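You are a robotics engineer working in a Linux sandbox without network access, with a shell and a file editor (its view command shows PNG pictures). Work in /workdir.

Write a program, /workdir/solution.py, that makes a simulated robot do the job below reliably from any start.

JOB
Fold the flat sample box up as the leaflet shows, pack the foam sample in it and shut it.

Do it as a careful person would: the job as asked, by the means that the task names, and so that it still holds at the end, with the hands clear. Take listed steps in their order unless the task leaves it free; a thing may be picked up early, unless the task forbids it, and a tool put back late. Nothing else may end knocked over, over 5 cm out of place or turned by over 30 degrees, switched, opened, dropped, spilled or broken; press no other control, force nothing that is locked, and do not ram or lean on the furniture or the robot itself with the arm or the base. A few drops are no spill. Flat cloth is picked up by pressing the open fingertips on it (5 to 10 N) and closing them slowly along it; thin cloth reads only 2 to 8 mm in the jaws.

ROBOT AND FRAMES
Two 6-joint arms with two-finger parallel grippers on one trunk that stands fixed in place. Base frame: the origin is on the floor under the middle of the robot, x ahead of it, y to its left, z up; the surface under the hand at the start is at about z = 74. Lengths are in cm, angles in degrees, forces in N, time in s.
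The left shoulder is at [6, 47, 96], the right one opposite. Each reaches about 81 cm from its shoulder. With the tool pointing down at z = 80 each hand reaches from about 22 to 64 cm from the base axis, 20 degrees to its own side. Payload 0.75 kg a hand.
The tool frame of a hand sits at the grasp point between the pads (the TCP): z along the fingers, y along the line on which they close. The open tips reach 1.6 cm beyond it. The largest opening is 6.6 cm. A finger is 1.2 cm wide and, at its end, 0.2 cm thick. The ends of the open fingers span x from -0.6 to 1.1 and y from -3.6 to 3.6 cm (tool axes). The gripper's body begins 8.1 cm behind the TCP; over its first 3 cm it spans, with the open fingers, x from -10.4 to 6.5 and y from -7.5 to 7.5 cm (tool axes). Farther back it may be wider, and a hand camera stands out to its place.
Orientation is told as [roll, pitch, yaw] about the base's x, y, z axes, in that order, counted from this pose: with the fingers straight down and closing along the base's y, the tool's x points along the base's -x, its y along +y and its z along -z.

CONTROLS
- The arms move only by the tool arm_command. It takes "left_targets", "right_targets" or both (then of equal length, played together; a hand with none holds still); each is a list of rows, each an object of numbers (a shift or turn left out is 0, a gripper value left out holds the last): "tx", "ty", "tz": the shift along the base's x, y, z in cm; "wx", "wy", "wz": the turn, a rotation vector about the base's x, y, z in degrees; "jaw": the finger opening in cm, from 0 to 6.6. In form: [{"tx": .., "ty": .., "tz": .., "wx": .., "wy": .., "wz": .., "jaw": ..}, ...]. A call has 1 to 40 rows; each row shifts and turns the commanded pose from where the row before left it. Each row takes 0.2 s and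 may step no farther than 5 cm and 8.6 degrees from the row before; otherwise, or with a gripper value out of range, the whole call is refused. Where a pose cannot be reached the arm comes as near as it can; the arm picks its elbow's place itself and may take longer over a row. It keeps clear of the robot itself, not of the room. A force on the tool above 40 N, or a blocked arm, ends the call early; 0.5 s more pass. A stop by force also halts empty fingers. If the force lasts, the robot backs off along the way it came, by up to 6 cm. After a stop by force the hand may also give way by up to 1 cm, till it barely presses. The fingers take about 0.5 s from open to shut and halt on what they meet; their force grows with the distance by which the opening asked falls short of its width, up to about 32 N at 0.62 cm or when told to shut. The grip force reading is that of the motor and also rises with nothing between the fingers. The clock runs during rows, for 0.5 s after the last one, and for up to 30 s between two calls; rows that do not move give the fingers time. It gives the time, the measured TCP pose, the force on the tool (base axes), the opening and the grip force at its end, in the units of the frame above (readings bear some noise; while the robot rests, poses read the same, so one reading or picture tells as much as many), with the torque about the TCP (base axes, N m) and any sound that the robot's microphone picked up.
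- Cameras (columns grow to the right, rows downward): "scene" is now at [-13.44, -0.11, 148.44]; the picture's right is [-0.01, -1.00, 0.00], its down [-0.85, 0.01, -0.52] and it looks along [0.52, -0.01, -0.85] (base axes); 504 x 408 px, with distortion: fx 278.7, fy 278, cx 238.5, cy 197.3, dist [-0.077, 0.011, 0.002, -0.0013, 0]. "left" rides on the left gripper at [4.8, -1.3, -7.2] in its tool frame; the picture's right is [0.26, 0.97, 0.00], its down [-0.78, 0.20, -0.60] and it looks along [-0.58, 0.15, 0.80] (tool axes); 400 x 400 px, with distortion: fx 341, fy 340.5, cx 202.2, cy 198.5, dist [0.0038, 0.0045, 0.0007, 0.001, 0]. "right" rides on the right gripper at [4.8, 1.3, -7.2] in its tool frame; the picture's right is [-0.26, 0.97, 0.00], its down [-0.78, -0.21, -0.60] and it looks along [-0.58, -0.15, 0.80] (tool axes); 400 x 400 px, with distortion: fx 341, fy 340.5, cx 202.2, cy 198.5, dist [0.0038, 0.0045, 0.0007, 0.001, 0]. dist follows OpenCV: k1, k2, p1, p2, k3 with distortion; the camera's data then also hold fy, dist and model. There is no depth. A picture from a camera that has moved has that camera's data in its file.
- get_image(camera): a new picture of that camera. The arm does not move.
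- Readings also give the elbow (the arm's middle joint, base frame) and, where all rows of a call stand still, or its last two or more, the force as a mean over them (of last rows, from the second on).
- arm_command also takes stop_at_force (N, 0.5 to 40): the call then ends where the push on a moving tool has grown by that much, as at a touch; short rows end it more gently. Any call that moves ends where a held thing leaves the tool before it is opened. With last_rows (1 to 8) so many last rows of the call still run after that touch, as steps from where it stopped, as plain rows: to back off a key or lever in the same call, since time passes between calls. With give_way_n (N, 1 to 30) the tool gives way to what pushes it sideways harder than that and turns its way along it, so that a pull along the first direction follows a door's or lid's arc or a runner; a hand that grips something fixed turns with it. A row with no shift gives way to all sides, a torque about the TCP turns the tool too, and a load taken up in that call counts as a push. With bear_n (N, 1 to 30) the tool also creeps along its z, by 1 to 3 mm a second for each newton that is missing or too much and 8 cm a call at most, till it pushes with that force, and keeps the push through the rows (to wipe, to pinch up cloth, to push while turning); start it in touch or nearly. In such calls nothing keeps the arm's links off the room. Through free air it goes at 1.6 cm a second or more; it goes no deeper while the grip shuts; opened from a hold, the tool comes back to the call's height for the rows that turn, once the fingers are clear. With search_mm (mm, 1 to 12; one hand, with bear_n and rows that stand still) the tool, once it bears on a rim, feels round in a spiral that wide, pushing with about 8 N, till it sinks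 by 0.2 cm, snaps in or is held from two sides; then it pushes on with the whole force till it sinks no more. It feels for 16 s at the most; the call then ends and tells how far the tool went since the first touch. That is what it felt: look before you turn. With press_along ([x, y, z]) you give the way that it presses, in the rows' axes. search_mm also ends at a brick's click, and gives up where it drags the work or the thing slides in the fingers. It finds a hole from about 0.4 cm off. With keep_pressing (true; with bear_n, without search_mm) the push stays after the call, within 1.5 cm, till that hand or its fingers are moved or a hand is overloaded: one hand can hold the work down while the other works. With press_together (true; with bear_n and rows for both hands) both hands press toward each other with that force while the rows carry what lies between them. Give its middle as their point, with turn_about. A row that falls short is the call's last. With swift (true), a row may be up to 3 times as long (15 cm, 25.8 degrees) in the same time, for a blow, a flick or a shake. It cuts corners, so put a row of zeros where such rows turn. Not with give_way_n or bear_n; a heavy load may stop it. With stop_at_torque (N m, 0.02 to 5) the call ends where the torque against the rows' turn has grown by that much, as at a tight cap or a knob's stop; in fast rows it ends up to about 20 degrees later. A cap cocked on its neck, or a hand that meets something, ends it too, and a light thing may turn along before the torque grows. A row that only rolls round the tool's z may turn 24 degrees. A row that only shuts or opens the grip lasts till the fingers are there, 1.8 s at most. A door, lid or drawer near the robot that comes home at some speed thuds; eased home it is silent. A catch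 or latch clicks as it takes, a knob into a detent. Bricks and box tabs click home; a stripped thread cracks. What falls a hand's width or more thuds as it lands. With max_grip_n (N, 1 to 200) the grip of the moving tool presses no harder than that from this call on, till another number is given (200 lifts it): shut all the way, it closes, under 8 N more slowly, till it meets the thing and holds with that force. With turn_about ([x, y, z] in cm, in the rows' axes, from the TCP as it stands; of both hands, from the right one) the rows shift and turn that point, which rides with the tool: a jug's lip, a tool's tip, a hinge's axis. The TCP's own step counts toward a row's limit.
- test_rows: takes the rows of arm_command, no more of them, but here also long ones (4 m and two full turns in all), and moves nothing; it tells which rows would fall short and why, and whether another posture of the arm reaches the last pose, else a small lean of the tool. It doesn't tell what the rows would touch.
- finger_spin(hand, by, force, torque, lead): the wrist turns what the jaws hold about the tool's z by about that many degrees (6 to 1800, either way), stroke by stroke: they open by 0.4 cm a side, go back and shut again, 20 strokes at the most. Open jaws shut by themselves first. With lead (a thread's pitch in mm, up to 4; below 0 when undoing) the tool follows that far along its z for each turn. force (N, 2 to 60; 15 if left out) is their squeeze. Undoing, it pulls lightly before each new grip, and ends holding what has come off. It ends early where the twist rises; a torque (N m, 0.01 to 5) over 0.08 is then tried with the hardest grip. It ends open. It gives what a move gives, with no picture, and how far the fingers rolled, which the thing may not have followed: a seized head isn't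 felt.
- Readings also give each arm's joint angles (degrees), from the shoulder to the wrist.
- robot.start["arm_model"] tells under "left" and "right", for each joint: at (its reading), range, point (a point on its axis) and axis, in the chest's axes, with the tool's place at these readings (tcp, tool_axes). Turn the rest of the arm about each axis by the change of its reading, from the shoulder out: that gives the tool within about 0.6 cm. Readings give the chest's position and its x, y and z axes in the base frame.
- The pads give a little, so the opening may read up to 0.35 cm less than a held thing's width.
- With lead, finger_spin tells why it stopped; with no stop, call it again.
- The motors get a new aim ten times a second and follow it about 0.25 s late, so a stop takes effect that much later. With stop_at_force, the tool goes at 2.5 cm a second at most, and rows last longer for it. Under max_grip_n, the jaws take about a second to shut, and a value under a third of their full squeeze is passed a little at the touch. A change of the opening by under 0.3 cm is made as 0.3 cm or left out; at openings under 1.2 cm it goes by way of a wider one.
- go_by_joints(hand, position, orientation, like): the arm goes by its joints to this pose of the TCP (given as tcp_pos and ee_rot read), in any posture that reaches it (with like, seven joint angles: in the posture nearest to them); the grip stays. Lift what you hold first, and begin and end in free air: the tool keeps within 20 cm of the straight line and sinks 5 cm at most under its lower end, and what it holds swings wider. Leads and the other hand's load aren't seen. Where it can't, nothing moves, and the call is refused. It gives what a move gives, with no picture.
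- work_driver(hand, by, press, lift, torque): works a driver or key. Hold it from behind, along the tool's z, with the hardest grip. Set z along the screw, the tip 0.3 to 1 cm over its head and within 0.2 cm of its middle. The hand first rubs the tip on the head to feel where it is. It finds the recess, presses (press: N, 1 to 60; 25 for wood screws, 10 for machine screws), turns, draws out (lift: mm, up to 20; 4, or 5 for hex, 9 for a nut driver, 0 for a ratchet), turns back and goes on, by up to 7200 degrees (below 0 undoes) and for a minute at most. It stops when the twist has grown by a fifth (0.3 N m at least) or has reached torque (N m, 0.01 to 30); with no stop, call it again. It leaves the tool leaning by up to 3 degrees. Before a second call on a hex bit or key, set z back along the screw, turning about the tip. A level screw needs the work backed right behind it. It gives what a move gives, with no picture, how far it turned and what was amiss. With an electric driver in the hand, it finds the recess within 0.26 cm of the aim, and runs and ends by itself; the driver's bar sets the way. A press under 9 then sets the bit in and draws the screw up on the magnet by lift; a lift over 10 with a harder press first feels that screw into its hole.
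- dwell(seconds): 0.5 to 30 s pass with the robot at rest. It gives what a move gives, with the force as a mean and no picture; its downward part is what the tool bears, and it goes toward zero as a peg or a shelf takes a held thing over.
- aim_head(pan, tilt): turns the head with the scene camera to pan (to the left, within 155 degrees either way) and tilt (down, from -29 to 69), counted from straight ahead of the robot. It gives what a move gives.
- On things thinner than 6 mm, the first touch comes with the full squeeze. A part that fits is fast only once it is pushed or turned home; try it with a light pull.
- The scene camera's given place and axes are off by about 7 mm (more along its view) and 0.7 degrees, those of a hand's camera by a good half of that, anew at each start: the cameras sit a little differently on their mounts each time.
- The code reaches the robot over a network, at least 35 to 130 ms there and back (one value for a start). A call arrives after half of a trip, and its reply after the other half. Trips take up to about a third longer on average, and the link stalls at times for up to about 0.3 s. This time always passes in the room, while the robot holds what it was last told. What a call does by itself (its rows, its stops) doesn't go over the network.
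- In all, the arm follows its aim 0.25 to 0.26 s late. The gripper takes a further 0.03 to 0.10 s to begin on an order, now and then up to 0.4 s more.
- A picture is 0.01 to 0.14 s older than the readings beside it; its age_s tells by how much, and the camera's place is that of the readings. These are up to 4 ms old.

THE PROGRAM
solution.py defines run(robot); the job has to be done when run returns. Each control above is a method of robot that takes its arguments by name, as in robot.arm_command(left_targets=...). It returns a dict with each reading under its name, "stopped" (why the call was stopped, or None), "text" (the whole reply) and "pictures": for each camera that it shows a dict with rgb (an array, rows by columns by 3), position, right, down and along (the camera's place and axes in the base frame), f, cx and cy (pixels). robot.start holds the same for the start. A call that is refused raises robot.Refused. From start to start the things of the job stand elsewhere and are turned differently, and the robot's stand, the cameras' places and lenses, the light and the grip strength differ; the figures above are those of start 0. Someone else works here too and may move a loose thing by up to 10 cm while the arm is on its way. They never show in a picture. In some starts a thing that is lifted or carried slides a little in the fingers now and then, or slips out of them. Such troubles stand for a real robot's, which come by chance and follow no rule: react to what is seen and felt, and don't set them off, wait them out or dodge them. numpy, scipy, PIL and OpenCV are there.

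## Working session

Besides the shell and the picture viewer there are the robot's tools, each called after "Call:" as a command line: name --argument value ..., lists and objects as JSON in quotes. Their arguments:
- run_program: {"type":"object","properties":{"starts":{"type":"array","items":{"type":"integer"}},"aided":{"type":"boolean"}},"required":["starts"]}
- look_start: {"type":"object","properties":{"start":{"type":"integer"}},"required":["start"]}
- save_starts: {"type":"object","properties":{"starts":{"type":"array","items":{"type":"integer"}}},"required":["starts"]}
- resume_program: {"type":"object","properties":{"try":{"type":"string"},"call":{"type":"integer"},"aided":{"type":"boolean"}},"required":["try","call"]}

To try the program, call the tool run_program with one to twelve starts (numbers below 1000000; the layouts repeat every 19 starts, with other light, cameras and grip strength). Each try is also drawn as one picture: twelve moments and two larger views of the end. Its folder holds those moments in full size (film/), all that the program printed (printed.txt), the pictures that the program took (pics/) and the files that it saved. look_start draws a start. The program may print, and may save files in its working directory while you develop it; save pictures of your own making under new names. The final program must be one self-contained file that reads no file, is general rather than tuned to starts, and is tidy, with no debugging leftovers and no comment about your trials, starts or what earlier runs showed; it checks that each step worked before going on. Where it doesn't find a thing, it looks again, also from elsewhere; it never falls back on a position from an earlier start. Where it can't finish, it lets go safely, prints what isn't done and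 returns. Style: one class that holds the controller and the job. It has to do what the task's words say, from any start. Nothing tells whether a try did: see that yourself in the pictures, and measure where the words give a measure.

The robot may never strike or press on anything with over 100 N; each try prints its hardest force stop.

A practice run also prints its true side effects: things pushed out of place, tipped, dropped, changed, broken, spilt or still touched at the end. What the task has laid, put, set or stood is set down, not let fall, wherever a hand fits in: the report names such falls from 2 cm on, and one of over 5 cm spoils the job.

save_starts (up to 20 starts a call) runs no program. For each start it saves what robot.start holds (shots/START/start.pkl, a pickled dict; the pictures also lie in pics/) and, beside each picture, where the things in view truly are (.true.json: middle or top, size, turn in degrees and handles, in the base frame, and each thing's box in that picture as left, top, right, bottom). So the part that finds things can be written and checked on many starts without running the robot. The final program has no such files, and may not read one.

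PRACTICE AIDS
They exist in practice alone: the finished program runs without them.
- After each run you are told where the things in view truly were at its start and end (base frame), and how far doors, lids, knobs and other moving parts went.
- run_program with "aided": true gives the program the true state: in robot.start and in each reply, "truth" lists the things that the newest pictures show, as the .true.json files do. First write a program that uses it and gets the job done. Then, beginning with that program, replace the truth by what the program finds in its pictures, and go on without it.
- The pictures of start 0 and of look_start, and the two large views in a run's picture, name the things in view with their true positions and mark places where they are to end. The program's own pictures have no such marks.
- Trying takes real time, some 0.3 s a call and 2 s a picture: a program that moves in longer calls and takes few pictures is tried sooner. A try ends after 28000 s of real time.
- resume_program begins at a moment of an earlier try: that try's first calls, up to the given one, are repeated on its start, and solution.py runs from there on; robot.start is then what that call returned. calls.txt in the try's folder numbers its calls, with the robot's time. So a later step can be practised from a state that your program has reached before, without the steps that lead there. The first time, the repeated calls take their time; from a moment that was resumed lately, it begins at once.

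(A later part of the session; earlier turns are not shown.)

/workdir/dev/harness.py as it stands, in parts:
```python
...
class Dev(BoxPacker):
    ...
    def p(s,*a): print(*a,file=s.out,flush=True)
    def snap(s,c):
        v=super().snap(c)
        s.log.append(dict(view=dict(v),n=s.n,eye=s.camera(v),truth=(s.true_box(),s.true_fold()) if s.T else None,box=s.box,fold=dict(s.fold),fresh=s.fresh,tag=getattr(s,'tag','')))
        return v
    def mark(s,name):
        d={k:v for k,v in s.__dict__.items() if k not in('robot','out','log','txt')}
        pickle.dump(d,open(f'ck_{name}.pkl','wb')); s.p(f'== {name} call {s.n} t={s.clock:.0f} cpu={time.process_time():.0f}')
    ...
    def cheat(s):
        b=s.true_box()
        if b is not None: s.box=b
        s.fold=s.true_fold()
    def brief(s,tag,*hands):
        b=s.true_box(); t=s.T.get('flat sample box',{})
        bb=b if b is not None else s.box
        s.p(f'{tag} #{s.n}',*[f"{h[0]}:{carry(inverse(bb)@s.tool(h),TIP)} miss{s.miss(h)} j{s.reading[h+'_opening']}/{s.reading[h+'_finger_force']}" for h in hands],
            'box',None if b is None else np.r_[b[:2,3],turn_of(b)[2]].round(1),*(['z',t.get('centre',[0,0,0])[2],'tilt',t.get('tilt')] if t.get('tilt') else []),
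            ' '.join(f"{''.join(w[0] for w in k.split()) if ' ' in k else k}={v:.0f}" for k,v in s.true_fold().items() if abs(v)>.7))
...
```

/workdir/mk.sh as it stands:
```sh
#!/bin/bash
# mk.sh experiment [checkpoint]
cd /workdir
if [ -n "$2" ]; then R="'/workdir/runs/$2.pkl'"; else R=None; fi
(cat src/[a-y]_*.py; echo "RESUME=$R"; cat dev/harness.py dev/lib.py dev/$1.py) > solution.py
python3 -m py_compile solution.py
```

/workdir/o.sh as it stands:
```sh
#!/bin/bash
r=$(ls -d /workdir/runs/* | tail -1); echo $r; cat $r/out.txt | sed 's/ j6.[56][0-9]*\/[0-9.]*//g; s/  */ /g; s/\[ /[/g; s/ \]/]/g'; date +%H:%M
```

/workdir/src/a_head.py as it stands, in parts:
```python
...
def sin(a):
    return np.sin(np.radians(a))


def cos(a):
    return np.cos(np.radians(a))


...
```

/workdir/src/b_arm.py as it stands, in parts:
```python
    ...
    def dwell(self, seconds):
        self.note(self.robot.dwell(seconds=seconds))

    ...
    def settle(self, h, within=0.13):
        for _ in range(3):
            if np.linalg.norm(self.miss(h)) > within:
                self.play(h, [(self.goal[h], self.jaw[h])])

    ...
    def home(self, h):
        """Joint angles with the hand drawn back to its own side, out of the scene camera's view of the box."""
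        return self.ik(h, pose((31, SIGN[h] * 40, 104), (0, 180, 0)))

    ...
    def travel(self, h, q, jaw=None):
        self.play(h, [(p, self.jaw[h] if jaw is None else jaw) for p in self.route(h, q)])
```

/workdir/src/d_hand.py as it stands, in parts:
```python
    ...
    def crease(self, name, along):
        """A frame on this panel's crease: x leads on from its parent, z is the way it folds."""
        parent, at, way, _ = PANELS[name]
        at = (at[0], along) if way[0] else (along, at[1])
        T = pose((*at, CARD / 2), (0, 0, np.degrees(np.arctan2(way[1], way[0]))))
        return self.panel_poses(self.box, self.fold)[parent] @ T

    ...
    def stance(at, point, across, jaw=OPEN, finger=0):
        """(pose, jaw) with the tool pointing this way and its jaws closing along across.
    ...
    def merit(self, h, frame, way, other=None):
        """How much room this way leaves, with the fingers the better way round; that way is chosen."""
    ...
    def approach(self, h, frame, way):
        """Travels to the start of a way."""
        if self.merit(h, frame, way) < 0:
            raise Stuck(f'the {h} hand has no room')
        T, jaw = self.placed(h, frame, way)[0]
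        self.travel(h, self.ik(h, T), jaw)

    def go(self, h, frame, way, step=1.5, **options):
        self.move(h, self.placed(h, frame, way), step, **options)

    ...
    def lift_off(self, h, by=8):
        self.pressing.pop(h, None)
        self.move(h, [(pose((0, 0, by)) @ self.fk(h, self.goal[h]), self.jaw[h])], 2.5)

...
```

```bash
cd /workdir; ./o.sh | sed 's/ box \[[^]]*\]//; s/ [nf]be=[0-9]*//g' | tail -n +13
```

```text
11 #235 r:[-0.22 -7.72 5.97] miss[0.24 -0.04 -0.29] j5.74/0.1 front=90 top=5 inner=51 fs=82 ffe=88 ns=82 nfe=90
12 #236 r:[-0.2 -7.5 5.27] miss[0.22 -0.1 -0.15] j5.05/0.5 front=88 top=9 inner=68 fs=82 ffe=88 ns=82 nfe=90
13 #237 r:[-0.16 -7.51 4.58] miss[0.18 -0.05 0.08] j4.6/1.1 front=89 top=11 inner=83 fs=82 ffe=88 ns=82 nfe=90
14 #238 r:[0.02 -7.42 4.18] miss[-0.01 -0.14 0.05] j3.99/0.3 front=90 top=11 inner=96 fs=83 ffe=88 ns=83 nfe=90
15 #239 r:[0.08 -7.46 4.09] miss[-0.06 -0.13 -0.38] j3.5/0.2 front=90 top=11 inner=105 fs=84 ffe=88 ns=84 nfe=90
16 #240 r:[0.13 -7.64 3.87] miss[-0.11 -0.24 -0.73] j3.08/7.8 front=90 top=13 inner=111 fs=84 ffe=88 ns=84 nfe=90
17 #241 r:[0.21 -8.01 3.49] miss[-0.21 -0.23 -0.89] j2.28/16.8 front=90 top=22 inner=116 fs=85 ffe=88 ns=85 nfe=90
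18 #242 r:[0.2 -8.49 2.91] miss[-0.2 -0.01 -0.57] j1.44/14.2 front=90 top=40 inner=119 fs=87 ffe=88 ns=87 nfe=90
19 #244 r:[-0.17 -8.86 1.8] miss[0.27 0.29 0.43] j0.72/1.8 z 74.2 tilt 1 front=90 top=52 inner=125 back=1 fs=88 ffe=88 ns=88 nfe=90
== down call 244 t=491 cpu=1
shut #245 r:[-0.15 -8.85 1.9] miss[0.06 0.26 0.33] j0.49/33.3 z 74.3 tilt 1 front=90 top=54 inner=126 back=1 fs=88 ffe=88 ns=88 nfe=90
== shut call 245 t=492 cpu=1
open #246 r:[-0.08 -8.15 2.48] miss[-0.28 -0.08 -0.25] j1.98/2.6 z 74.3 tilt 1 front=90 top=41 inner=116 back=1 fs=87 ffe=88 ns=87 nfe=90
off #247 r:[-0.26 -7.9 10.78] miss[-0.12 -0.28 -0.54] j1.86/0.0 front=51 top=28 inner=73 fs=84 ffe=88 ns=86 nfe=90
front #250 r:[-5.9 -41.36 28.76] miss[0.02 -0.04 -0.36] j1.86/0.2 front=51 top=28 inner=73 fs=84 ffe=88 ns=86 nfe=90
== front call 250 t=501 cpu=1
end 250 500.6
20:40
```

```bash
cd /workdir; grep "^2[34][0-9] \|left_tcp_pos\|left_force" runs/036_start4/texts.txt | paste - - - | tail -n 14 | cut -c1-150; cat >> dev/lib.py <<'E'
def snd(d):
    l=[l for l in d.reading['text'].split('truth')[0].split('\n') if l and not l.startswith(('left','right','chest','head','clock'))]
    if l: d.p(l)
E
cat > dev/x10.py <<'E'
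def main(d):
    h='right'; d.cheat(); F=d.crease('front',0)
    S=lambda z,t=0,j=0,u=-.2:d.stance((u,0,z),np.array([-sin(t),0,-cos(t)]),(cos(t),0,-sin(t)),j)
    def do(tag,w,**k):
        d.go(h,F,w,.3,**k); d.brief(tag,h); d.p(d.reading['right_force']); snd(d)
    d.lift_off('left'); d.travel('left',d.home('left'))
    do('loose',[S(2.6,0,.9)],max_grip_n=14); do('up',[S(2.8,0,.9)]); do('grip',[S(2.8)]); d.dwell(1); d.pressing[h]=0
    for z in (2,1.2,.4,-.4): do(f'z{z}',[S(z)])
    do('back',[S(1.8)])
    for t in (-8,-16,-24): do(f't{t}',[S(1.8+t*.02,t,0,-.5)])
    d.pressing={}; do('open',[S(1.5,-24,3.5,-.2)],max_grip_n=200)
E
./mk.sh x10 036_start4/ck_shut
```

```text
left_force: [-0.9, 3.1, 14.5]	236 arm_command clock: 480.5	left_tcp_pos: [36.3, 4.13, 75.41]
left_force: [-1.3, 3.9, 13.9]	237 arm_command clock: 481.5	left_tcp_pos: [36.3, 4.13, 75.41]
left_force: [-0.7, 3.4, 13.3]	238 arm_command clock: 482.9	left_tcp_pos: [36.3, 4.13, 75.41]
left_force: [-1.1, 2.9, 13.7]	239 arm_command clock: 484.1	left_tcp_pos: [36.31, 4.13, 75.41]
left_force: [-0.1, 2.3, 12.4]	240 arm_command clock: 485.0	left_tcp_pos: [36.32, 4.13, 75.41]
left_force: [-0.2, 1.3, 13.0]	241 arm_command clock: 486.3	left_tcp_pos: [36.34, 4.15, 75.4]
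left_force: [-0.1, 2.5, 12.8]	242 arm_command clock: 487.6	left_tcp_pos: [36.34, 4.15, 75.4]
left_force: [-1.4, 1.6, 13.9]	243 arm_command clock: 489.4	left_tcp_pos: [36.28, 4.07, 75.44]
left_force: [0.3, -1.5, 2.0]	244 arm_command clock: 490.8	left_tcp_pos: [36.27, 3.98, 75.56]
left_force: [0.7, -1.2, 1.5]	245 arm_command clock: 492.1	left_tcp_pos: [36.37, 4.03, 75.58]
left_force: [-0.7, 0.3, 4.3]	246 arm_command clock: 493.7	left_tcp_pos: [36.41, 4.08, 75.59]
left_force: [-0.1, 1.4, 4.1]	247 arm_command clock: 495.1	left_tcp_pos: [36.42, 4.06, 75.67]
left_force: [0.8, -0.6, 0.5]	248 get_image taken	249 arm_command clock: 500.6
left_tcp_pos: [36.38, 4.07, 75.62]	left_force: [-0.2, 0.6, 0.7]	
```

Call:
resume_program --try "036_start4" --call 245 --aided true

```text
start 4: the program ran to its end; ended at 517 s after 15 calls; force stops 0; side effects: sample box front is still touched; sample box inner is still touched; picture: runs/037_start4/film.png
truly, at the start (base frame, cm): flat sample box middle [36.2, 4.1, 74.1], turned 10.0 degrees; foam sample middle [36.8, -24.4, 75.7], turned 47.0 degrees; flat sample box inside top [36.2, 4.3, 74.2], turned 10.0 degrees; flat sample box inner wall middle [39.2, -12.8, 74.1], turned to -0.0 degrees (shut 90.0, open 0.0); flat sample box left front ear middle [26.2, -9.5, 74.1], turned to -0.0 degrees (shut 90.0, open 0.0); flat sample box wall top middle [38.7, -10.0, 74.1], turned to -0.0 degrees (shut 90.0, open 0.0); flat sample box front wall middle [38.2, -7.3, 74.1], turned to -0.0 degrees (shut 90.0, open 0.0); flat sample box back wall middle [34.1, 15.5, 74.1], turned to -0.0 degrees (shut 90.0, open 0.0); flat sample box left back ear middle [22.2, 13.3, 74.1], turned to 0.0 degrees (shut 90.0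, open 0.0); flat sample box lid middle [32.1, 26.5, 74.1], turned to 0.0 degrees (shut 90.0, open 0.0); flat sample box right back ear middle [46.1, 17.6, 74.1], turned to 0.0 degrees (shut 90.0, open 0.0); flat sample box left side middle [24.2, 2.0, 74.1], turned to 0.0 degrees (shut 90.0, open 0.0); flat sample box left lid wing middle [20.9, 24.9, 74.1], turned to 0.0 degrees (shut 90.0, open 0.0); flat sample box right side middle [48.2, 6.3, 74.1], turned to 0.0 degrees (shut 90.0, open 0.0); flat sample box right front ear middle [50.2, -5.2, 74.1], turned to -0.0 degrees (shut 90.0, open 0.0); flat sample box right lid wing middle [43.2, 28.9, 74.1], turned to 0.0 degrees (shut 90.0, open 0.0)
truly, at the end (base frame, cm): flat sample box middle [37.3, 1.8, 74.1], turned 0.0 degrees; flat sample box inside top [37.3, 1.9, 74.2], turned 0.0 degrees; flat sample box inner wall middle [37.3, -6.0, 77.2], turned to 115.7 degrees (shut 90.0, open 0.0); flat sample box wall top middle [37.3, -7.1, 79.5], turned to 44.6 degrees (shut 90.0, open 0.0); flat sample box right side middle [47.0, 1.7, 76.7], turned to 87.6 degrees (shut 90.0, open 0.0); flat sample box left side middle [27.6, 1.8, 76.7], turned to 87.6 degrees (shut 90.0, open 0.0); flat sample box left back ear middle [30.5, 10.4, 76.8], turned to 93.0 degrees (shut 90.0, open 0.0); flat sample box right back ear middle [44.3, 10.7, 76.8], turned to 84.6 degrees (shut 90.0, open 0.0); flat sample box back wall middle [37.4, 13.3, 74.1], turned to -0.0 degrees (shut 90.0, open 0.0); flat sample box lid middle [37.5, 24.5, 74.1], turned to 0.0 degrees (shut 90.0, open 0.0); flat sample box lid flap middle [37.6, 35.3, 74.1], turned to 0.1 degrees (shut 90.0, open 0.0); flat sample box right lid wing middle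 [48.8, 24.8, 74.1], turned to 0.4 degrees (shut 90.0, open 0.0); flat sample box left lid wing middle [26.2, 25.0, 74.1], turned to 0.2 degrees (shut 90.0, open 0.0); leaflet for the sample box middle [70.5, 5.5, 87.3], turned -93.0 degrees
truly, parts that move: flat sample box inner wall turns from 90 (shut) to 0 (open) degrees: -0 at the start, -0 to 125.9 on the way, 115.7 at the end; flat sample box left front ear turns from 90 (shut) to 0 (open) degrees: -0 at the start, -0 to -0 on the way, -0 at the end; flat sample box wall top turns from 90 (shut) to 0 (open) degrees: -0 at the start, -0 to 56.5 on the way, 44.6 at the end; flat sample box front wall turns from 90 (shut) to 0 (open) degrees: -0 at the start, -0 to 94 on the way, 89.6 at the end; flat sample box back wall turns from 90 (shut) to 0 (open) degrees: -0 at the start, -2 to 2 on the way, -0 at the end; flat sample box left back ear turns from 90 (shut) to 0 (open) degrees: 0 at the start, 0 to 93.1 on the way, 93 at the end; flat sample box lid turns from 90 (shut) to 0 (open) degrees: 0 at the start, -0.8 to 2 on the way, 0 at the end; flat sample box right back ear turns from 90 (shut) to 0 (open) degrees: 0 at the start, 0 to 85.3 on the way, 84.6 at the end
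```

```bash
cd /workdir; ./o.sh | sed 's/ [nf][bf]e=[0-9]*//g'
```

```text
/workdir/runs/037_start4
loose #248 r:[-0.14 -8.46 3.11] miss[-0.26 -0.19 -0.43] j1.29/2.6 box [36.9 1.6 -1.1] z 74.9 tilt 4 front=90 top=47 inner=122 back=2 lid=2 fs=88 ns=88
[7.4, 9.6, -0.2]
up #249 r:[-0.17 -8.6 2.58] miss[-0.08 0.25 0.3] j0.99/2.3 box [36.7 1.3 -1.] z 74.6 tilt 2 front=90 top=50 inner=123 back=1 lid=1 fs=88 ns=88
[-0.1, -0.3, 2.1]
grip #250 r:[-0.16 -8.89 2.72] miss[0.08 0.16 0.16] j0.53/14.6 box [36.5 1.7 -0.8] front=90 top=54 inner=126 back=-1 fs=88 ns=88
[8.3, 12.0, -4.4]
z2 #252 r:[-0.14 -8.91 2.04] miss[0.09 -0.14 0.04] j0.53/13.8 box [36.5 2. -1.] z 74.4 tilt 1 front=90 top=54 inner=125 back=-1 fs=88 ns=88
[1.5, 3.2, 2.9]
z1.2 #253 r:[-0.11 -8.88 1.77] miss[0.03 -0.02 -0.49] j0.53/14.1 box [36.5 1.8 -0.8] front=90 top=54 inner=125 fs=88 ns=88
[-7.3, -9.2, 11.4]
z0.4 #254 r:[-0.08 -8.86 1.74] miss[-0.14 -0.23 -1.26] j0.53/14.7 box [36.6 2. -0.7] front=90 top=55 inner=125 fs=88 ns=88
[-5.7, -7.0, 19.1]
z-0.4 #255 r:[-0.02 -8.87 1.58] miss[-0.29 -0.37 -1.9] j0.57/14.3 box [36.7 2.2 -0.6] front=90 top=55 inner=124 fs=88 ns=88
[-8.9, -12.2, 25.3]
back #256 r:[-0.08 -8.9 1.83] miss[-0.02 -0.05 0.05] j0.53/14.6 box [36.5 1.9 -0.6] front=90 top=55 inner=124 fs=88 ns=88
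[-1.7, -2.0, -5.6]
t-8 #257 r:[-0.07 -8.87 1.87] miss[-0.21 -0.15 -0.15] j0.61/16.9 box [36.8 2.3 -1.4] z 74.3 tilt 1 front=90 top=56 inner=124 back=1 fs=88 ns=88
[-7.1, -12.2, 3.4]
t-16 #258 r:[-0.08 -9.04 2.07] miss[-0.43 -0.31 -0.51] j1.03/14.3 box [36.9 2.6 -0.6] z 74.4 tilt 2 front=90 top=56 inner=124 back=2 fs=88 ns=88
[-3.6, -10.7, 5.5]
t-24 #259 r:[-0.03 -9.25 2.04] miss[-0.45 -0.32 -0.64] j1.6/15.8 box [36.9 2.8 -0.8] z 74.4 tilt 2 front=90 top=56 inner=123 back=2 fs=88 ns=88
[-5.9, -12.7, 7.5]
open #260 r:[-0.15 -8.65 1.55] miss[-0.11 -0.1 0.03] j3.5/1.1 box [36.7 1.7 -1.1] front=90 top=45 inner=116 fs=88 ns=88
[10.5, 18.5, -4.9]
end 260 517.2
20:43
```

```bash
cd /workdir; cat > dev/x10.py <<'E'
def main(d):
    h='right'; d.lift_off('left'); d.travel('left',d.home('left')); d.snap('scene'); d.cheat(); B=d.box
    S=lambda x,z,l=0,j=0:d.stance((x,-8.85,z),np.array([sin(l),0,-cos(l)]),(0,-1,0),j)
    def do(h,tag,w,step=.5,**k):
        d.go(h,B,w,step,**k); d.brief(tag,h); d.p(d.reading[h+'_force']); snd(d)
    do(h,'loose',[S(0,2.6,0,1.6)],max_grip_n=8); do(h,'slide',[S(-4,2.2,25,1.6)],1); d.snap('scene'); d.cheat(); B=d.box; do(h,'grip',[S(-4,2.2,25,.75)]); d.dwell(1); d.brief('held',h)
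    g='left'; P=lambda z:d.stance((6,-8.83,z),np.array([0,-sin(25),-cos(25)]),(1,0,0),0)
    d.p(d.merit(g,B,[P(9),P(5.6)])); d.approach(g,B,[P(9),P(5.6)]); d.go(g,B,[P(6.8)]); d.settle(g); d.pressing[g]=0; d.mark('press'); do(g,'touch',[P(5.7)])
    for p in (1,1.7,2.4,3):
        d.pressing[g]=p; do(g,f'p{p}',[P(5.7)])
    d.snap(g); d.lift_off(g); d.brief('off'); snd(d)
    do(h,'open',[S(-4,2.2,25,4)],max_grip_n=200)
E
./mk.sh x10 036_start4/ck_shut
```

```text
(no output)
```

Call:
resume_program --try "036_start4" --call 245 --aided true

```text
start 4: the program ran to its end; ended at 525 s after 22 calls; force stops 0; side effects: sample box front is still touched; sample box inner is still touched; picture: runs/038_start4/film.png
truly, at the start (base frame, cm): flat sample box middle [36.2, 4.1, 74.1], turned 10.0 degrees; foam sample middle [36.8, -24.4, 75.7], turned 47.0 degrees; flat sample box inside top [36.2, 4.3, 74.2], turned 10.0 degrees; flat sample box inner wall middle [39.2, -12.8, 74.1], turned to -0.0 degrees (shut 90.0, open 0.0); flat sample box left front ear middle [26.2, -9.5, 74.1], turned to -0.0 degrees (shut 90.0, open 0.0); flat sample box wall top middle [38.7, -10.0, 74.1], turned to -0.0 degrees (shut 90.0, open 0.0); flat sample box front wall middle [38.2, -7.3, 74.1], turned to -0.0 degrees (shut 90.0, open 0.0); flat sample box back wall middle [34.1, 15.5, 74.1], turned to -0.0 degrees (shut 90.0, open 0.0); flat sample box left back ear middle [22.2, 13.3, 74.1], turned to 0.0 degrees (shut 90.0, open 0.0); flat sample box lid middle [32.1, 26.5, 74.1], turned to 0.0 degrees (shut 90.0, open 0.0); flat sample box right back ear middle [46.1, 17.6, 74.1], turned to 0.0 degrees (shut 90.0, open 0.0); flat sample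 box left side middle [24.2, 2.0, 74.1], turned to 0.0 degrees (shut 90.0, open 0.0); flat sample box left lid wing middle [20.9, 24.9, 74.1], turned to 0.0 degrees (shut 90.0, open 0.0); flat sample box right side middle [48.2, 6.3, 74.1], turned to 0.0 degrees (shut 90.0, open 0.0); flat sample box right front ear middle [50.2, -5.2, 74.1], turned to -0.0 degrees (shut 90.0, open 0.0); flat sample box right lid wing middle [43.2, 28.9, 74.1], turned to 0.0 degrees (shut 90.0, open 0.0)
truly, at the end (base frame, cm): flat sample box middle [30.2, 1.7, 74.1], turned -5.0 degrees; foam sample middle [47.0, -30.9, 75.7], turned 1.0 degrees; flat sample box inside top [30.2, 1.8, 74.2], turned -5.0 degrees; flat sample box inner wall middle [29.6, -5.5, 77.7], turned to 104.1 degrees (shut 90.0, open 0.0); flat sample box front wall middle [29.5, -7.3, 76.7], turned to 88.0 degrees (shut 90.0, open 0.0); flat sample box wall top middle [29.5, -7.3, 79.5], turned to 38.8 degrees (shut 90.0, open 0.0); flat sample box left side middle [20.6, 2.5, 76.7], turned to 88.0 degrees (shut 90.0, open 0.0); flat sample box right side middle [39.9, 0.9, 76.7], turned to 88.0 degrees (shut 90.0, open 0.0); flat sample box left back ear middle [24.0, 10.8, 76.8], turned to 93.0 degrees (shut 90.0, open 0.0); flat sample box right back ear middle [37.9, 10.1, 76.8], turned to 84.8 degrees (shut 90.0, open 0.0); flat sample box back wall middle [31.2, 13.2, 74.1], turned to 0.0 degrees (shut 90.0, open 0.0); flat sample box lid middle [32.1, 24.4, 74.1], turned to -0.0 degrees (shut 90.0, open 0.0); flat sample box left lid wing middle [20.9, 25.7, 74.1], turned to 0.2 degrees (shut 90.0, open 0.0); leaflet for the sample box middle [70.5, 5.5, 87.3], turned -93.0 degrees; flat sample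 box right lid wing middle [43.4, 23.8, 74.1], turned to 0.8 degrees (shut 90.0, open 0.0); flat sample box lid flap middle [33.0, 35.2, 74.1], turned to 0.0 degrees (shut 90.0, open 0.0)
truly, parts that move: flat sample box inner wall turns from 90 (shut) to 0 (open) degrees: -0 at the start, -0 to 125.9 on the way, 104.1 at the end; flat sample box left front ear turns from 90 (shut) to 0 (open) degrees: -0 at the start, -0 to -0 on the way, -0 at the end; flat sample box wall top turns from 90 (shut) to 0 (open) degrees: -0 at the start, -0 to 54.4 on the way, 38.8 at the end; flat sample box front wall turns from 90 (shut) to 0 (open) degrees: -0 at the start, -0 to 90.5 on the way, 88 at the end; flat sample box back wall turns from 90 (shut) to 0 (open) degrees: -0 at the start, -2 to 2 on the way, 0 at the end; flat sample box left back ear turns from 90 (shut) to 0 (open) degrees: 0 at the start, 0 to 93.1 on the way, 93 at the end; flat sample box lid turns from 90 (shut) to 0 (open) degrees: 0 at the start, -0.8 to 1.5 on the way, -0 at the end; flat sample box right back ear turns from 90 (shut) to 0 (open) degrees: 0 at the start, 0 to 85.2 on the way, 84.8 at the end
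```

```bash
cd /workdir; ./o.sh | sed 's/ [nf][bf]e=[0-9]*//g'
```

```text
/workdir/runs/038_start4
loose #249 r:[-0.13 -8.26 2.95] miss[-0.29 -0.24 -0.35] j1.63/1.3 box [37.2 2. -0.5] z 74.8 tilt 4 front=90 top=46 inner=119 back=2 lid=2 fs=88 ns=88
[-8.2, -9.7, 1.5]
slide #250 r:[-0.12 -8.44 2.42] miss[-0.15 -0.16 -0.22] j1.63/1.1 box [33.9 2.1 -6.7] z 74.4 tilt 2 front=90 top=45 inner=121 back=1 fs=88 ns=88
[4.4, 9.8, -0.5]
grip #252 r:[-0.1 -8.84 2.18] miss[0. 0.17 0.02] j0.76/2.1 box [30.1 2.4 -6.5] z 74.2 tilt 1 front=90 top=53 inner=124 fs=88 ns=88
[3.0, 10.4, -5.0]
held #253 r:[-0.05 -8.79 2.21] miss[0.01 0.15 -0.01] j0.76/1.3 box [30. 2.3 -6.7] z 74.3 tilt 1 front=90 top=53 inner=124 fs=88 ns=88
0.20709371312192282
== press call 259 t=518 cpu=1
touch #260 l:[10.36 -8.9 6.53] miss[-0.33 0.32 -0.83] j0.0/25.7 box [30. 2.3 -6.7] z 74.4 tilt 1 front=90 top=52 inner=124 fs=88 ns=88
[0.4, -0.5, 3.4]
p1 #261 l:[10.17 -8.66 5.56] miss[-0.14 0.01 0.14] j0.0/25.4 box [29.9 2.4 -6.5] z 74.4 tilt 1 front=90 top=52 inner=124 fs=88 ns=88
[0.8, -1.5, 4.1]
p1.7 #262 l:[10.25 -8.68 5.45] miss[-0.18 -0.06 0.25] j0.0/25.4 box [29.8 2.4 -6.] z 74.4 tilt 1 front=90 top=52 inner=124 fs=88 ns=88
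[8.9, -10.1, -1.7]
p2.4 #263 l:[10.28 -8.68 5.41] miss[-0.18 -0.11 0.29] j0.0/25.8 box [29.7 2.4 -5.9] z 74.4 tilt 1 front=90 top=52 inner=124 fs=88 ns=88
[-4.7, 6.8, 0.1]
p3 #264 l:[10.32 -8.7 5.42] miss[-0.19 -0.08 0.28] j0.0/25.8 box [29.7 2.4 -6.1] z 74.5 tilt 2 front=90 top=52 inner=124 fs=88 ns=88
[4.4, -4.3, 2.0]
off #266 box [29.7 2.4 -5.6] z 74.4 tilt 1 front=90 top=52 inner=124 fs=88 fw=1 ns=88
open #267 r:[0.1 -7.81 2.16] miss[-0.05 -0.2 0.04] j3.95/0.1 box [29.7 1.7 -5.6] front=88 top=39 inner=104 fs=88 fw=1 ns=88
[-3.4, -8.6, 4.1]
end 267 524.8
20:45
```

```bash
cd /workdir && ls && cat mk.sh o.sh && wc -l src/* dev/*.py && cat src/a_head.py src/b_arm.py
```

```text
__pycache__
dev
mk.sh
o.sh
pics
runs
shots
solution.py
src
start0
#!/bin/bash
# mk.sh experiment [checkpoint]
cd /workdir
if [ -n "$2" ]; then R="'/workdir/runs/$2.pkl'"; else R=None; fi
(cat src/[a-y]_*.py; echo "RESUME=$R"; cat dev/harness.py dev/lib.py dev/$1.py) > solution.py
python3 -m py_compile solution.py
#!/bin/bash
r=$(ls -d /workdir/runs/* | tail -1); echo $r; cat $r/out.txt | sed 's/ j6.[56][0-9]*\/[0-9.]*//g; s/  */ /g; s/\[ /[/g; s/ \]/]/g'; date +%H:%M
  128 src/a_head.py
  241 src/b_arm.py
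  273 src/c_eye.py
  106 src/d_hand.py
   71 dev/ba.py
   64 dev/base.py
   33 dev/cal.py
   15 dev/e1.py
   34 dev/e2.py
   36 dev/e3.py
   32 dev/fing.py
   53 dev/flat.py
   57 dev/harness.py
   26 dev/kin.py
   15 dev/lay.py
   32 dev/lib.py
   12 dev/mont.py
   23 dev/off.py
   23 dev/track.py
   24 dev/util.py
   24 dev/x1.py
   12 dev/x10.py
   35 dev/x2.py
   26 dev/x3.py
   36 dev/x4.py
   25 dev/x5.py
   23 dev/x6.py
   20 dev/x7.py
   12 dev/x8.py
   11 dev/x9.py
 1522 total
"""Folds the flat sample box as its leaflet shows, packs the foam sample in it and shuts it.

Lengths are in cm and angles in degrees. Poses are 4 x 4 matrices. The box's frame lies on the
table under the middle of its floor, with y toward the lid and x toward the far side wall.
"""
import itertools
import re

import cv2
import numpy as np
from scipy.ndimage import distance_transform_edt, map_coordinates
from scipy.optimize import least_squares
from scipy.spatial.transform import Rotation

HANDS = ('left', 'right')
SIGN = {'left': 1, 'right': -1}
OTHER = {'left': 'right', 'right': 'left'}
TABLE = 74.0
OPEN = 6.6
CARD = 0.16

# The arms: play in each joint, and sag for each cm by which the hand's weight levers on it.
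PLAY = np.array([0.16, 1.2, 0.4, 0.22, 0.22, 0.19])
SAG = np.array([0.0, 0.028, 0.013, 0.06, 0.017, 0.0])
# The middle of a fingertip's edge, and balls (x, y, z, radius) round the gripper's body, in tool axes.
TIP = np.array([0.3, 0.0, 1.6])
BODY = np.array([(0, -5.2, -9.6, 2.7), (0, -1.8, -9.6, 2.7), (0, 1.8, -9.6, 2.7), (0, 5.2, -9.6, 2.7),
                 (5.2, 0, -7.8, 2.2), (-7.8, 0, -11.5, 3.0), (-4, 0, -12.5, 2.5),
                 (0, 0, -13.5, 3.5), (0, 0, -17, 3.5), (0, 0, -20, 3.6)])
# The front edge and the top of the robot's own platform.
PLATFORM = (17.0, 83.5)

# The cut of the card. For each panel: its parent, a point on its crease, the direction in which
# it leads away from that crease, and its outline, all as the card lies flat.
PANELS = {
    'floor': (None, (0, 0), (0, 1), [(-9.62, -9.05), (9.62, -9.05), (9.62, 8.85), (-9.62, 8.85)]),
    'front': ('floor', (0, -9.05), (0, -1), [(-9.65, -14.3), (9.65, -14.3), (9.65, -9.05), (-9.65, -9.05)]),
    'top': ('front', (0, -14.3), (0, -1), [(-9.38, -14.8), (9.38, -14.8), (9.38, -14.3), (-9.38, -14.3)]),
    'inner': ('top', (0, -14.8), (0, -1), [(-9.07, -19.85), (9.07, -19.85), (9.38, -14.8), (-9.38, -14.8)]),
    'back': ('floor', (0, 8.85), (0, 1), [(-9.6, 8.85), (9.6, 8.85), (9.6, 14.0), (-9.6, 14.0)]),
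    'lid': ('back', (0, 14.0), (0, 1), [(-9.25, 14.0), (9.25, 14.0), (9.25, 31.15), (-9.25, 31.15)]),
    'flap': ('lid', (0, 31.15), (0, 1), [(-8.85, 31.15), (8.85, 31.15), (7.65, 35.58), (-7.65, 35.58)]),
}
for _end, _s in (('far', 1), ('near', -1)):
    for _name, _parent, _at, _way, _outline in (
            ('side', 'floor', (9.62, 0), (1, 0), [(9.62, -8.85), (14.78, -8.85), (14.78, 8.62), (9.62, 8.62)]),
            ('front ear', f'{_end} side', (12, -8.85), (0, -1),
             [(9.81, -14.9), (13.62, -14.9), (14.64, -12.88), (14.64, -8.85), (9.81, -8.85)]),
            ('back ear', f'{_end} side', (12, 8.62), (0, 1),
             [(9.81, 8.62), (14.64, 8.62), (14.64, 12.2), (13.64, 14.23), (9.81, 14.23)]),
            ('wing', 'lid', (9.25, 22), (1, 0), [(9.25, 14.42), (9.9, 14.5), (10.81, 14.95), (12.17, 16.41),
                                                 (13.74, 19.27), (13.74, 28.88), (9.25, 30.65)])):
        PANELS[f'{_end} {_name}'] = (_parent, (_s * _at[0], _at[1]), (_s * _way[0], _way[1]),
                                     [(_s * x, y) for x, y in _outline[::_s]])
NAMES = list(PANELS)


def unit(v):
    v = np.asarray(v, float)
    return v / np.linalg.norm(v, axis=-1, keepdims=True)


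def pose(at=(0, 0, 0), turn=(0, 0, 0)):
    """The pose with this place and this rotation vector."""
    T = np.eye(4)
    T[:3, :3] = cv2.Rodrigues(np.radians(np.asarray(turn, float)))[0]
    T[:3, 3] = at
    return T


def inverse(T):
    return np.linalg.inv(T)


def carry(T, points):
    return np.asarray(points, float) @ T[:3, :3].T + T[:3, 3]


def turn_of(R):
    return Rotation.from_matrix(R[..., :3, :3]).as_rotvec(degrees=True)


def spin(axis, angles):
    """Rotation matrices about the y (1) or z (2) axis."""
    c, s = np.cos(np.radians(angles)), np.sin(np.radians(angles))
    i, j = (axis + 1) % 3, (axis + 2) % 3
    R = np.zeros(np.shape(angles) + (3, 3))
    R[..., axis, axis] = 1
    R[..., i, i], R[..., j, j], R[..., i, j], R[..., j, i] = c, c, -s, s
    return R


def sin(a):
    return np.sin(np.radians(a))


def cos(a):
    return np.cos(np.radians(a))


class Stuck(Exception):
    """A step could not be carried out."""


class BoxPacker:
    """The controller of the two arms, their eyes and the job."""

    def __init__(self, robot):
        self.robot = robot
        self.links, self.limits = {}, {}
        self.q, self.aim, self.slack, self.bias, self.goal, self.jaw = {}, {}, {}, {}, {}, {}
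        # For the hands that bear on something: by how many degrees the shoulder is aimed too low.
        self.pressing = {}
        self.carrying = set()
        self.flip = dict.fromkeys(HANDS, 0)
        # Corrections: for each camera its turn and shift on its mount, for each arm its joints' offsets.
        self.mount = {name: np.zeros(6) for name in HANDS + ('scene',)}
        self.offset = {h: np.zeros(6) for h in HANDS}
        self.sightings, self.backdrop = [], {}
        self.box = None
        self.fold = dict.fromkeys(NAMES, 0.0)
        self.leaflet = self.foam = None
        self.reading = robot.start
        for h in HANDS:
            self.measure_arm(h, robot.start)
            self.restart_arm(h)
        self.cut_edges()

    # ------------------------------------------------------------------ kinematics

    def measure_arm(self, h, start):
        model, joints = start['arm_model'][h], [0, 1, 3, 4, 5, 6]
        points = np.array(model['point'])[joints]
        upper, fore, hand = np.diff([points[1], points[2], points[4], model['tcp']], axis=0)
        lean = np.degrees(np.arccos(unit(upper)[2])) - model['at'][1]
        self.links[h] = (points[1] + start['chest position'], *np.linalg.norm([upper, fore, hand], axis=1), lean)
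        self.limits[h] = np.array(model['range'])[joints].T

    def chain(self, h, q):
        """The tool's poses, and the places of shoulder, elbow and wrist, at these joint angles."""
        shoulder, upper, fore, hand, lean = self.links[h]
        q, s = np.asarray(q, float), -SIGN[h]
        pan = spin(2, s * q[..., 0])
        elbow = shoulder + upper * (pan @ spin(1, q[..., 1] + lean))[..., 2]
        forearm = pan @ spin(1, q[..., 1] + q[..., 2])
        wrist = elbow + fore * forearm[..., 2]
        T = np.zeros(q.shape[:-1] + (4, 4))
        T[..., :3, :3] = forearm @ spin(2, s * q[..., 3]) @ spin(1, q[..., 4]) @ spin(2, s * q[..., 5])
        T[..., :3, 3] = wrist + hand * T[..., :3, 2]
        T[..., 3, 3] = 1
        return T, shoulder, elbow, wrist

    def fk(self, h, q):
        return self.chain(h, q)[0]

    def ik(self, h, T):
        """Joint angles for these poses, elbow up and wrist bent down; an arm too short is stretched."""
        shoulder, upper, fore, hand, lean = self.links[h]
        T, s = np.asarray(T), -SIGN[h]
        w = T[..., :3, 3] - hand * T[..., :3, 2] - shoulder
        pan = np.degrees(np.arctan2(w[..., 1], w[..., 0]))
        bend = np.degrees(np.arccos(np.clip(((w * w).sum(-1) - upper ** 2 - fore ** 2) / (2 * upper * fore), -1, 1)))
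        lift = np.degrees(np.arctan2(np.hypot(w[..., 0], w[..., 1]), w[..., 2])
                          - np.arctan2(fore * sin(bend), upper + fore * cos(bend)))
        W = np.swapaxes(spin(2, pan) @ spin(1, lift + bend), -1, -2) @ T[..., :3, :3]
        wrist = np.degrees([s * np.arctan2(W[..., 1, 2], W[..., 0, 2]), np.arccos(np.clip(W[..., 2, 2], -1, 1)),
                            s * np.arctan2(W[..., 2, 1], -W[..., 2, 0])])
        return np.stack([s * pan, lift - lean, bend + lean, *wrist], -1)

    def leeway(self, h, q):
        """How many degrees a run of joint angles keeps from the limits, a stretched arm and a straight wrist."""
        q = np.atleast_2d(q)
        low, high = self.limits[h] + self.offset[h]
        room = min((q - low).min(), (high - q).min(), q[:, 2].min() - 28, q[:, 4].min() - 12)
        return -90 if len(q) > 1 and np.abs(np.diff(q, axis=0)).max() > 120 else room

    def tool(self, h):
        """Where the tool truly is."""
        return self.fk(h, self.q[h] + self.offset[h])

    def sag(self, h, q):
        T, shoulder, elbow, wrist = self.chain(h, q)
        across = spin(2, -SIGN[h] * q[0])[:, 1]
        forearm = unit(wrist - elbow)
        axes = [across, across, across, -SIGN[h] * forearm, unit(np.cross(forearm, T[:3, 2])), across]
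        weight = carry(T, (0, 0, -11))
        levers = np.cross(axes, weight - np.array([shoulder, shoulder, elbow, wrist, wrist, wrist]))
        return -SAG * levers[:, 2]

    # ------------------------------------------------------------------ motion

    def read_joints(self, h):
        r = self.reading
        T = pose(r[f'{h}_tcp_pos'])
        T[:3, :3] = Rotation.from_euler('xyz', r[f'{h}_ee_rot'], degrees=True).as_matrix() * [-1, 1, -1]
        T[:3, :3] = np.array(r['chest axes']) @ T[:3, :3]
        T[:3, 3] = np.array(r['chest axes']) @ T[:3, 3]
        coarse = np.array(r[f'{h}_joint angles'])[[0, 1, 3, 4, 5, 6]]
        return coarse + np.clip(self.ik(h, T) - coarse, -0.05, 0.05)

    def restart_arm(self, h):
        """Takes up an arm's state from its readings alone."""
        self.q[h] = self.read_joints(h)
        self.aim[h] = self.q[h] - self.sag(h, self.q[h])
        self.slack[h], self.bias[h] = np.zeros(6), np.zeros(6)
        self.goal[h] = self.q[h] + self.offset[h]
        self.jaw[h] = min(OPEN, max(0.0, self.reading[f'{h}_opening']))

    def rows_for(self, h, steps):
        """For each step the rows that bring the joints there in spite of their play and sag, and how far they go."""
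        rows, at, went = [], self.q[h].copy(), np.zeros(6)
        for goal, jaw in steps:
            change = goal - self.offset[h] - at
            moves = np.abs(change) > 0.06
            went = np.where(moves, np.where(went * change > 0, went, 0) + change, went)
            at = np.where(moves, at + change, at)
            self.slack[h] = np.where(moves, PLAY * np.sign(change), self.slack[h])
            aim = at + self.slack[h] - self.sag(h, at) - self.bias[h]
            aim[1] += self.pressing.get(h, 0)
            old, new = self.fk(h, [self.aim[h], aim])
            step = np.r_[new[:3, 3] - old[:3, 3], turn_of(new[:3, :3] @ old[:3, :3].T)]
            parts = int(max(np.linalg.norm(step[:3]) / 4.95, np.linalg.norm(step[3:]) / 8.5)) + 1
            row = dict(zip(('tx', 'ty', 'tz', 'wx', 'wy', 'wz'), map(float, step / parts)))
            if jaw != self.jaw[h]:
                row['jaw'] = float(jaw)
            rows.append([row] * parts)
            self.aim[h], self.goal[h], self.jaw[h] = aim, goal, jaw
        return rows, went

    def play(self, h, steps, **options):
        """Plays a list of (joint angles, jaw), and learns from where the joints end."""
        done = 0
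        while done < len(steps):
            groups, went = self.rows_for(h, steps[done:done + 32])
            rows, owners = sum(groups, []), np.repeat(done + np.arange(len(groups)), [len(g) for g in groups])
            done += len(groups)
            for i in range(0, len(rows), 40):
                reply = self.robot.arm_command(**{f'{h}_targets': rows[i:i + 40]}, **options)
                self.note(reply, h if i + 40 >= len(rows) else None, went)
                trouble = reply['stopped'] or ('short by' in reply['text'] and 'out of reach')
                if not trouble:
                    continue
                jaw = self.jaw[h]
                self.restart_arm(h)
                if 'left the tool' not in trouble or h in self.carrying:
                    self.jaw[h] = jaw
                    raise Stuck(f'a move ended early: {trouble}')
                # Jaws that only brushed or squashed something: the move goes on.
                done = owners[i + int(re.search(r'stopped in row (\d+)', reply['text'])[1]) - 1]
                self.jaw[h] = None
                break

    def note(self, reading, moved=None, went=0):
        self.reading = reading
        for h in HANDS:
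            self.q[h] = self.read_joints(h)
            if h == moved or h not in self.pressing:
                behind = self.aim[h] + self.sag(h, self.q[h]) + self.bias[h] - self.q[h]
                sliding = (np.abs(went) > 0.4) & (h == moved)
                self.slack[h] = np.where(sliding, self.slack[h], np.clip(behind, -PLAY, PLAY))
                if h == moved and h not in self.pressing:
                    self.bias[h] = np.clip(self.bias[h] + self.slack[h] - behind, -1.2, 1.2)

    def dwell(self, seconds):
        self.note(self.robot.dwell(seconds=seconds))

    def line(self, h, way, step, start=None):
        """The steps along straight lines through the (pose, jaw) of this way."""
        T, jaw = start or (self.fk(h, self.goal[h]), self.jaw[h])
        poses, jaws = [], []
        for U, opening in way:
            shift, turn = U[:3, 3] - T[:3, 3], turn_of(U[:3, :3] @ T[:3, :3].T)
            count = int(max(np.linalg.norm(shift) / step, np.linalg.norm(turn) / 6)) + 1
            for f in np.arange(1, count + 1) / count:
                poses.append(pose(T[:3, 3] + f * shift, f * turn) @ pose(turn=turn_of(T)))
                jaws.append(opening if f == 1 else jaw + f * (opening - jaw))
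            T, jaw = U, opening
        return list(zip(self.ik(h, poses), jaws))

    def move(self, h, way, step=1.5, **options):
        """Moves a hand along a way: a list of (pose, jaw)."""
        self.play(h, self.line(h, way, step), **options)

    def miss(self, h):
        """By how much the fingertips fall short of where they were sent."""
        return carry(self.fk(h, self.goal[h]), TIP) - carry(self.tool(h), TIP)

    def settle(self, h, within=0.13):
        for _ in range(3):
            if np.linalg.norm(self.miss(h)) > within:
                self.play(h, [(self.goal[h], self.jaw[h])])

    # ------------------------------------------------------------------ keeping clear

    def balls(self, h, q, jaw):
        """Centres and radii of balls that cover the fingers (the first eight), the gripper and the arm."""
        T, shoulder, elbow, wrist = self.chain(h, np.atleast_2d(q))
        fingers = [(TIP[0], s * (jaw / 2 + 0.1 + 0.17 * d), TIP[2] - d, 0.4 + 0.26 * d)
                   for d in (0.5, 2, 4, 6.5) for s in (1, -1)]
        local = np.r_[fingers, BODY]
        hand = local[:, :3] @ np.swapaxes(T[:, :3, :3], 1, 2) + T[:, None, :3, 3]
        arm = [wrist + f * (elbow - wrist) for f in (0.17, 0.35, 0.55, 0.78, 1)] + [(elbow + shoulder) / 2]
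        return np.concatenate([hand, np.stack(arm, 1)], 1), np.r_[local[:, 3], [3.8] * len(arm)]

    def room(self, h, q, jaw=OPEN, other=None, transit=False):
        """The least gap to the furniture and the other arm; in transit also to the box and the foam."""
        centres, radii = self.balls(h, q, jaw)
        x, z = centres[..., 0], centres[..., 2]
        gaps = [np.hypot(np.maximum(x - PLATFORM[0], 0), np.maximum(z - PLATFORM[1], 0)) - radii,
                (z - TABLE - radii)[:, 0 if transit else 8:]]
        if self.leaflet is not None:
            u, v, w = carry(inverse(self.leaflet), centres).transpose(2, 0, 1)
            ahead = -u * cos(15) + w * sin(15)
            gaps.append(np.linalg.norm(np.maximum([ahead, np.abs(v) - 21, w - 27], 0), axis=0) - radii)
        if other is not False:
            theirs, sizes = self.balls(OTHER[h], self.goal[OTHER[h]] if other is None else other, OPEN)
            gaps.append(np.linalg.norm(centres[:, :, None] - theirs[:, None], axis=-1) - radii[:, None] - sizes)
        if transit and self.box is not None:
            things = self.standing_points()
            gaps.append(np.linalg.norm(centres[:, :18, None] - things, axis=-1) - radii[:18, None])
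        return min(g.min(initial=99) for g in gaps)

    def standing_points(self):
        points = self.edge_points(self.box, self.fold)[0][::2]
        points = points[points[:, 2] > TABLE + 1]
        if self.foam is not None:
            top = list(itertools.product(np.linspace(-5.5, 5.5, 6), (-2.8, 0, 2.8), [3.4]))
            points = np.r_[points, carry(self.foam, top)]
        return points

    def sweep(self, points):
        """Joint angles along straight lines in joint space, in steps that fit a row."""
        steps = []
            count = int(np.linalg.norm((b - a) * [2.2, 2.2, 1.5, 1, 1.1, 1]) / 7) + 1
            steps += list(a + (b - a) * (np.arange(1, count + 1) / count)[:, None])
        return np.array(steps)

    def home(self, h):
        """Joint angles with the hand drawn back to its own side, out of the scene camera's view of the box."""
        return self.ik(h, pose((31, SIGN[h] * 40, 104), (0, 180, 0)))

    def route(self, h, q):
        """A way through free air to these joint angles, over the top or by way of home if need be."""
        def raised(p, by):
            T = self.fk(h, p)
            T[:3, 3] += by * unit([0, 0, 1] - T[:3, 2])
            return self.ik(h, T)

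        start = self.goal[h]
        need = min(2.0, self.room(h, start, self.jaw[h], transit=True), self.room(h, q, self.jaw[h], transit=True))
        vias = [[]] + [[raised(start, by), raised(q, by)] for by in (4, 9, 16)]
        vias += [[raised(start, by), self.home(h), raised(q, by)] for by in (5, 12)]
        best = None
        for via in vias:
            steps = self.sweep([start, *via, q])
            gap = min(self.room(h, steps, self.jaw[h], transit=True),
                      self.leeway(h, via) + 8 if via else 99)
            if gap > need - 0.3:
                return steps
            if best is None or gap > best[0]:
                best = gap, steps
        if best[0] < min(0, need - 1):
            raise Stuck(f'the {h} hand finds no free way')
        return best[1]

    def travel(self, h, q, jaw=None):
        self.play(h, [(p, self.jaw[h] if jaw is None else jaw) for p in self.route(h, q)])
```

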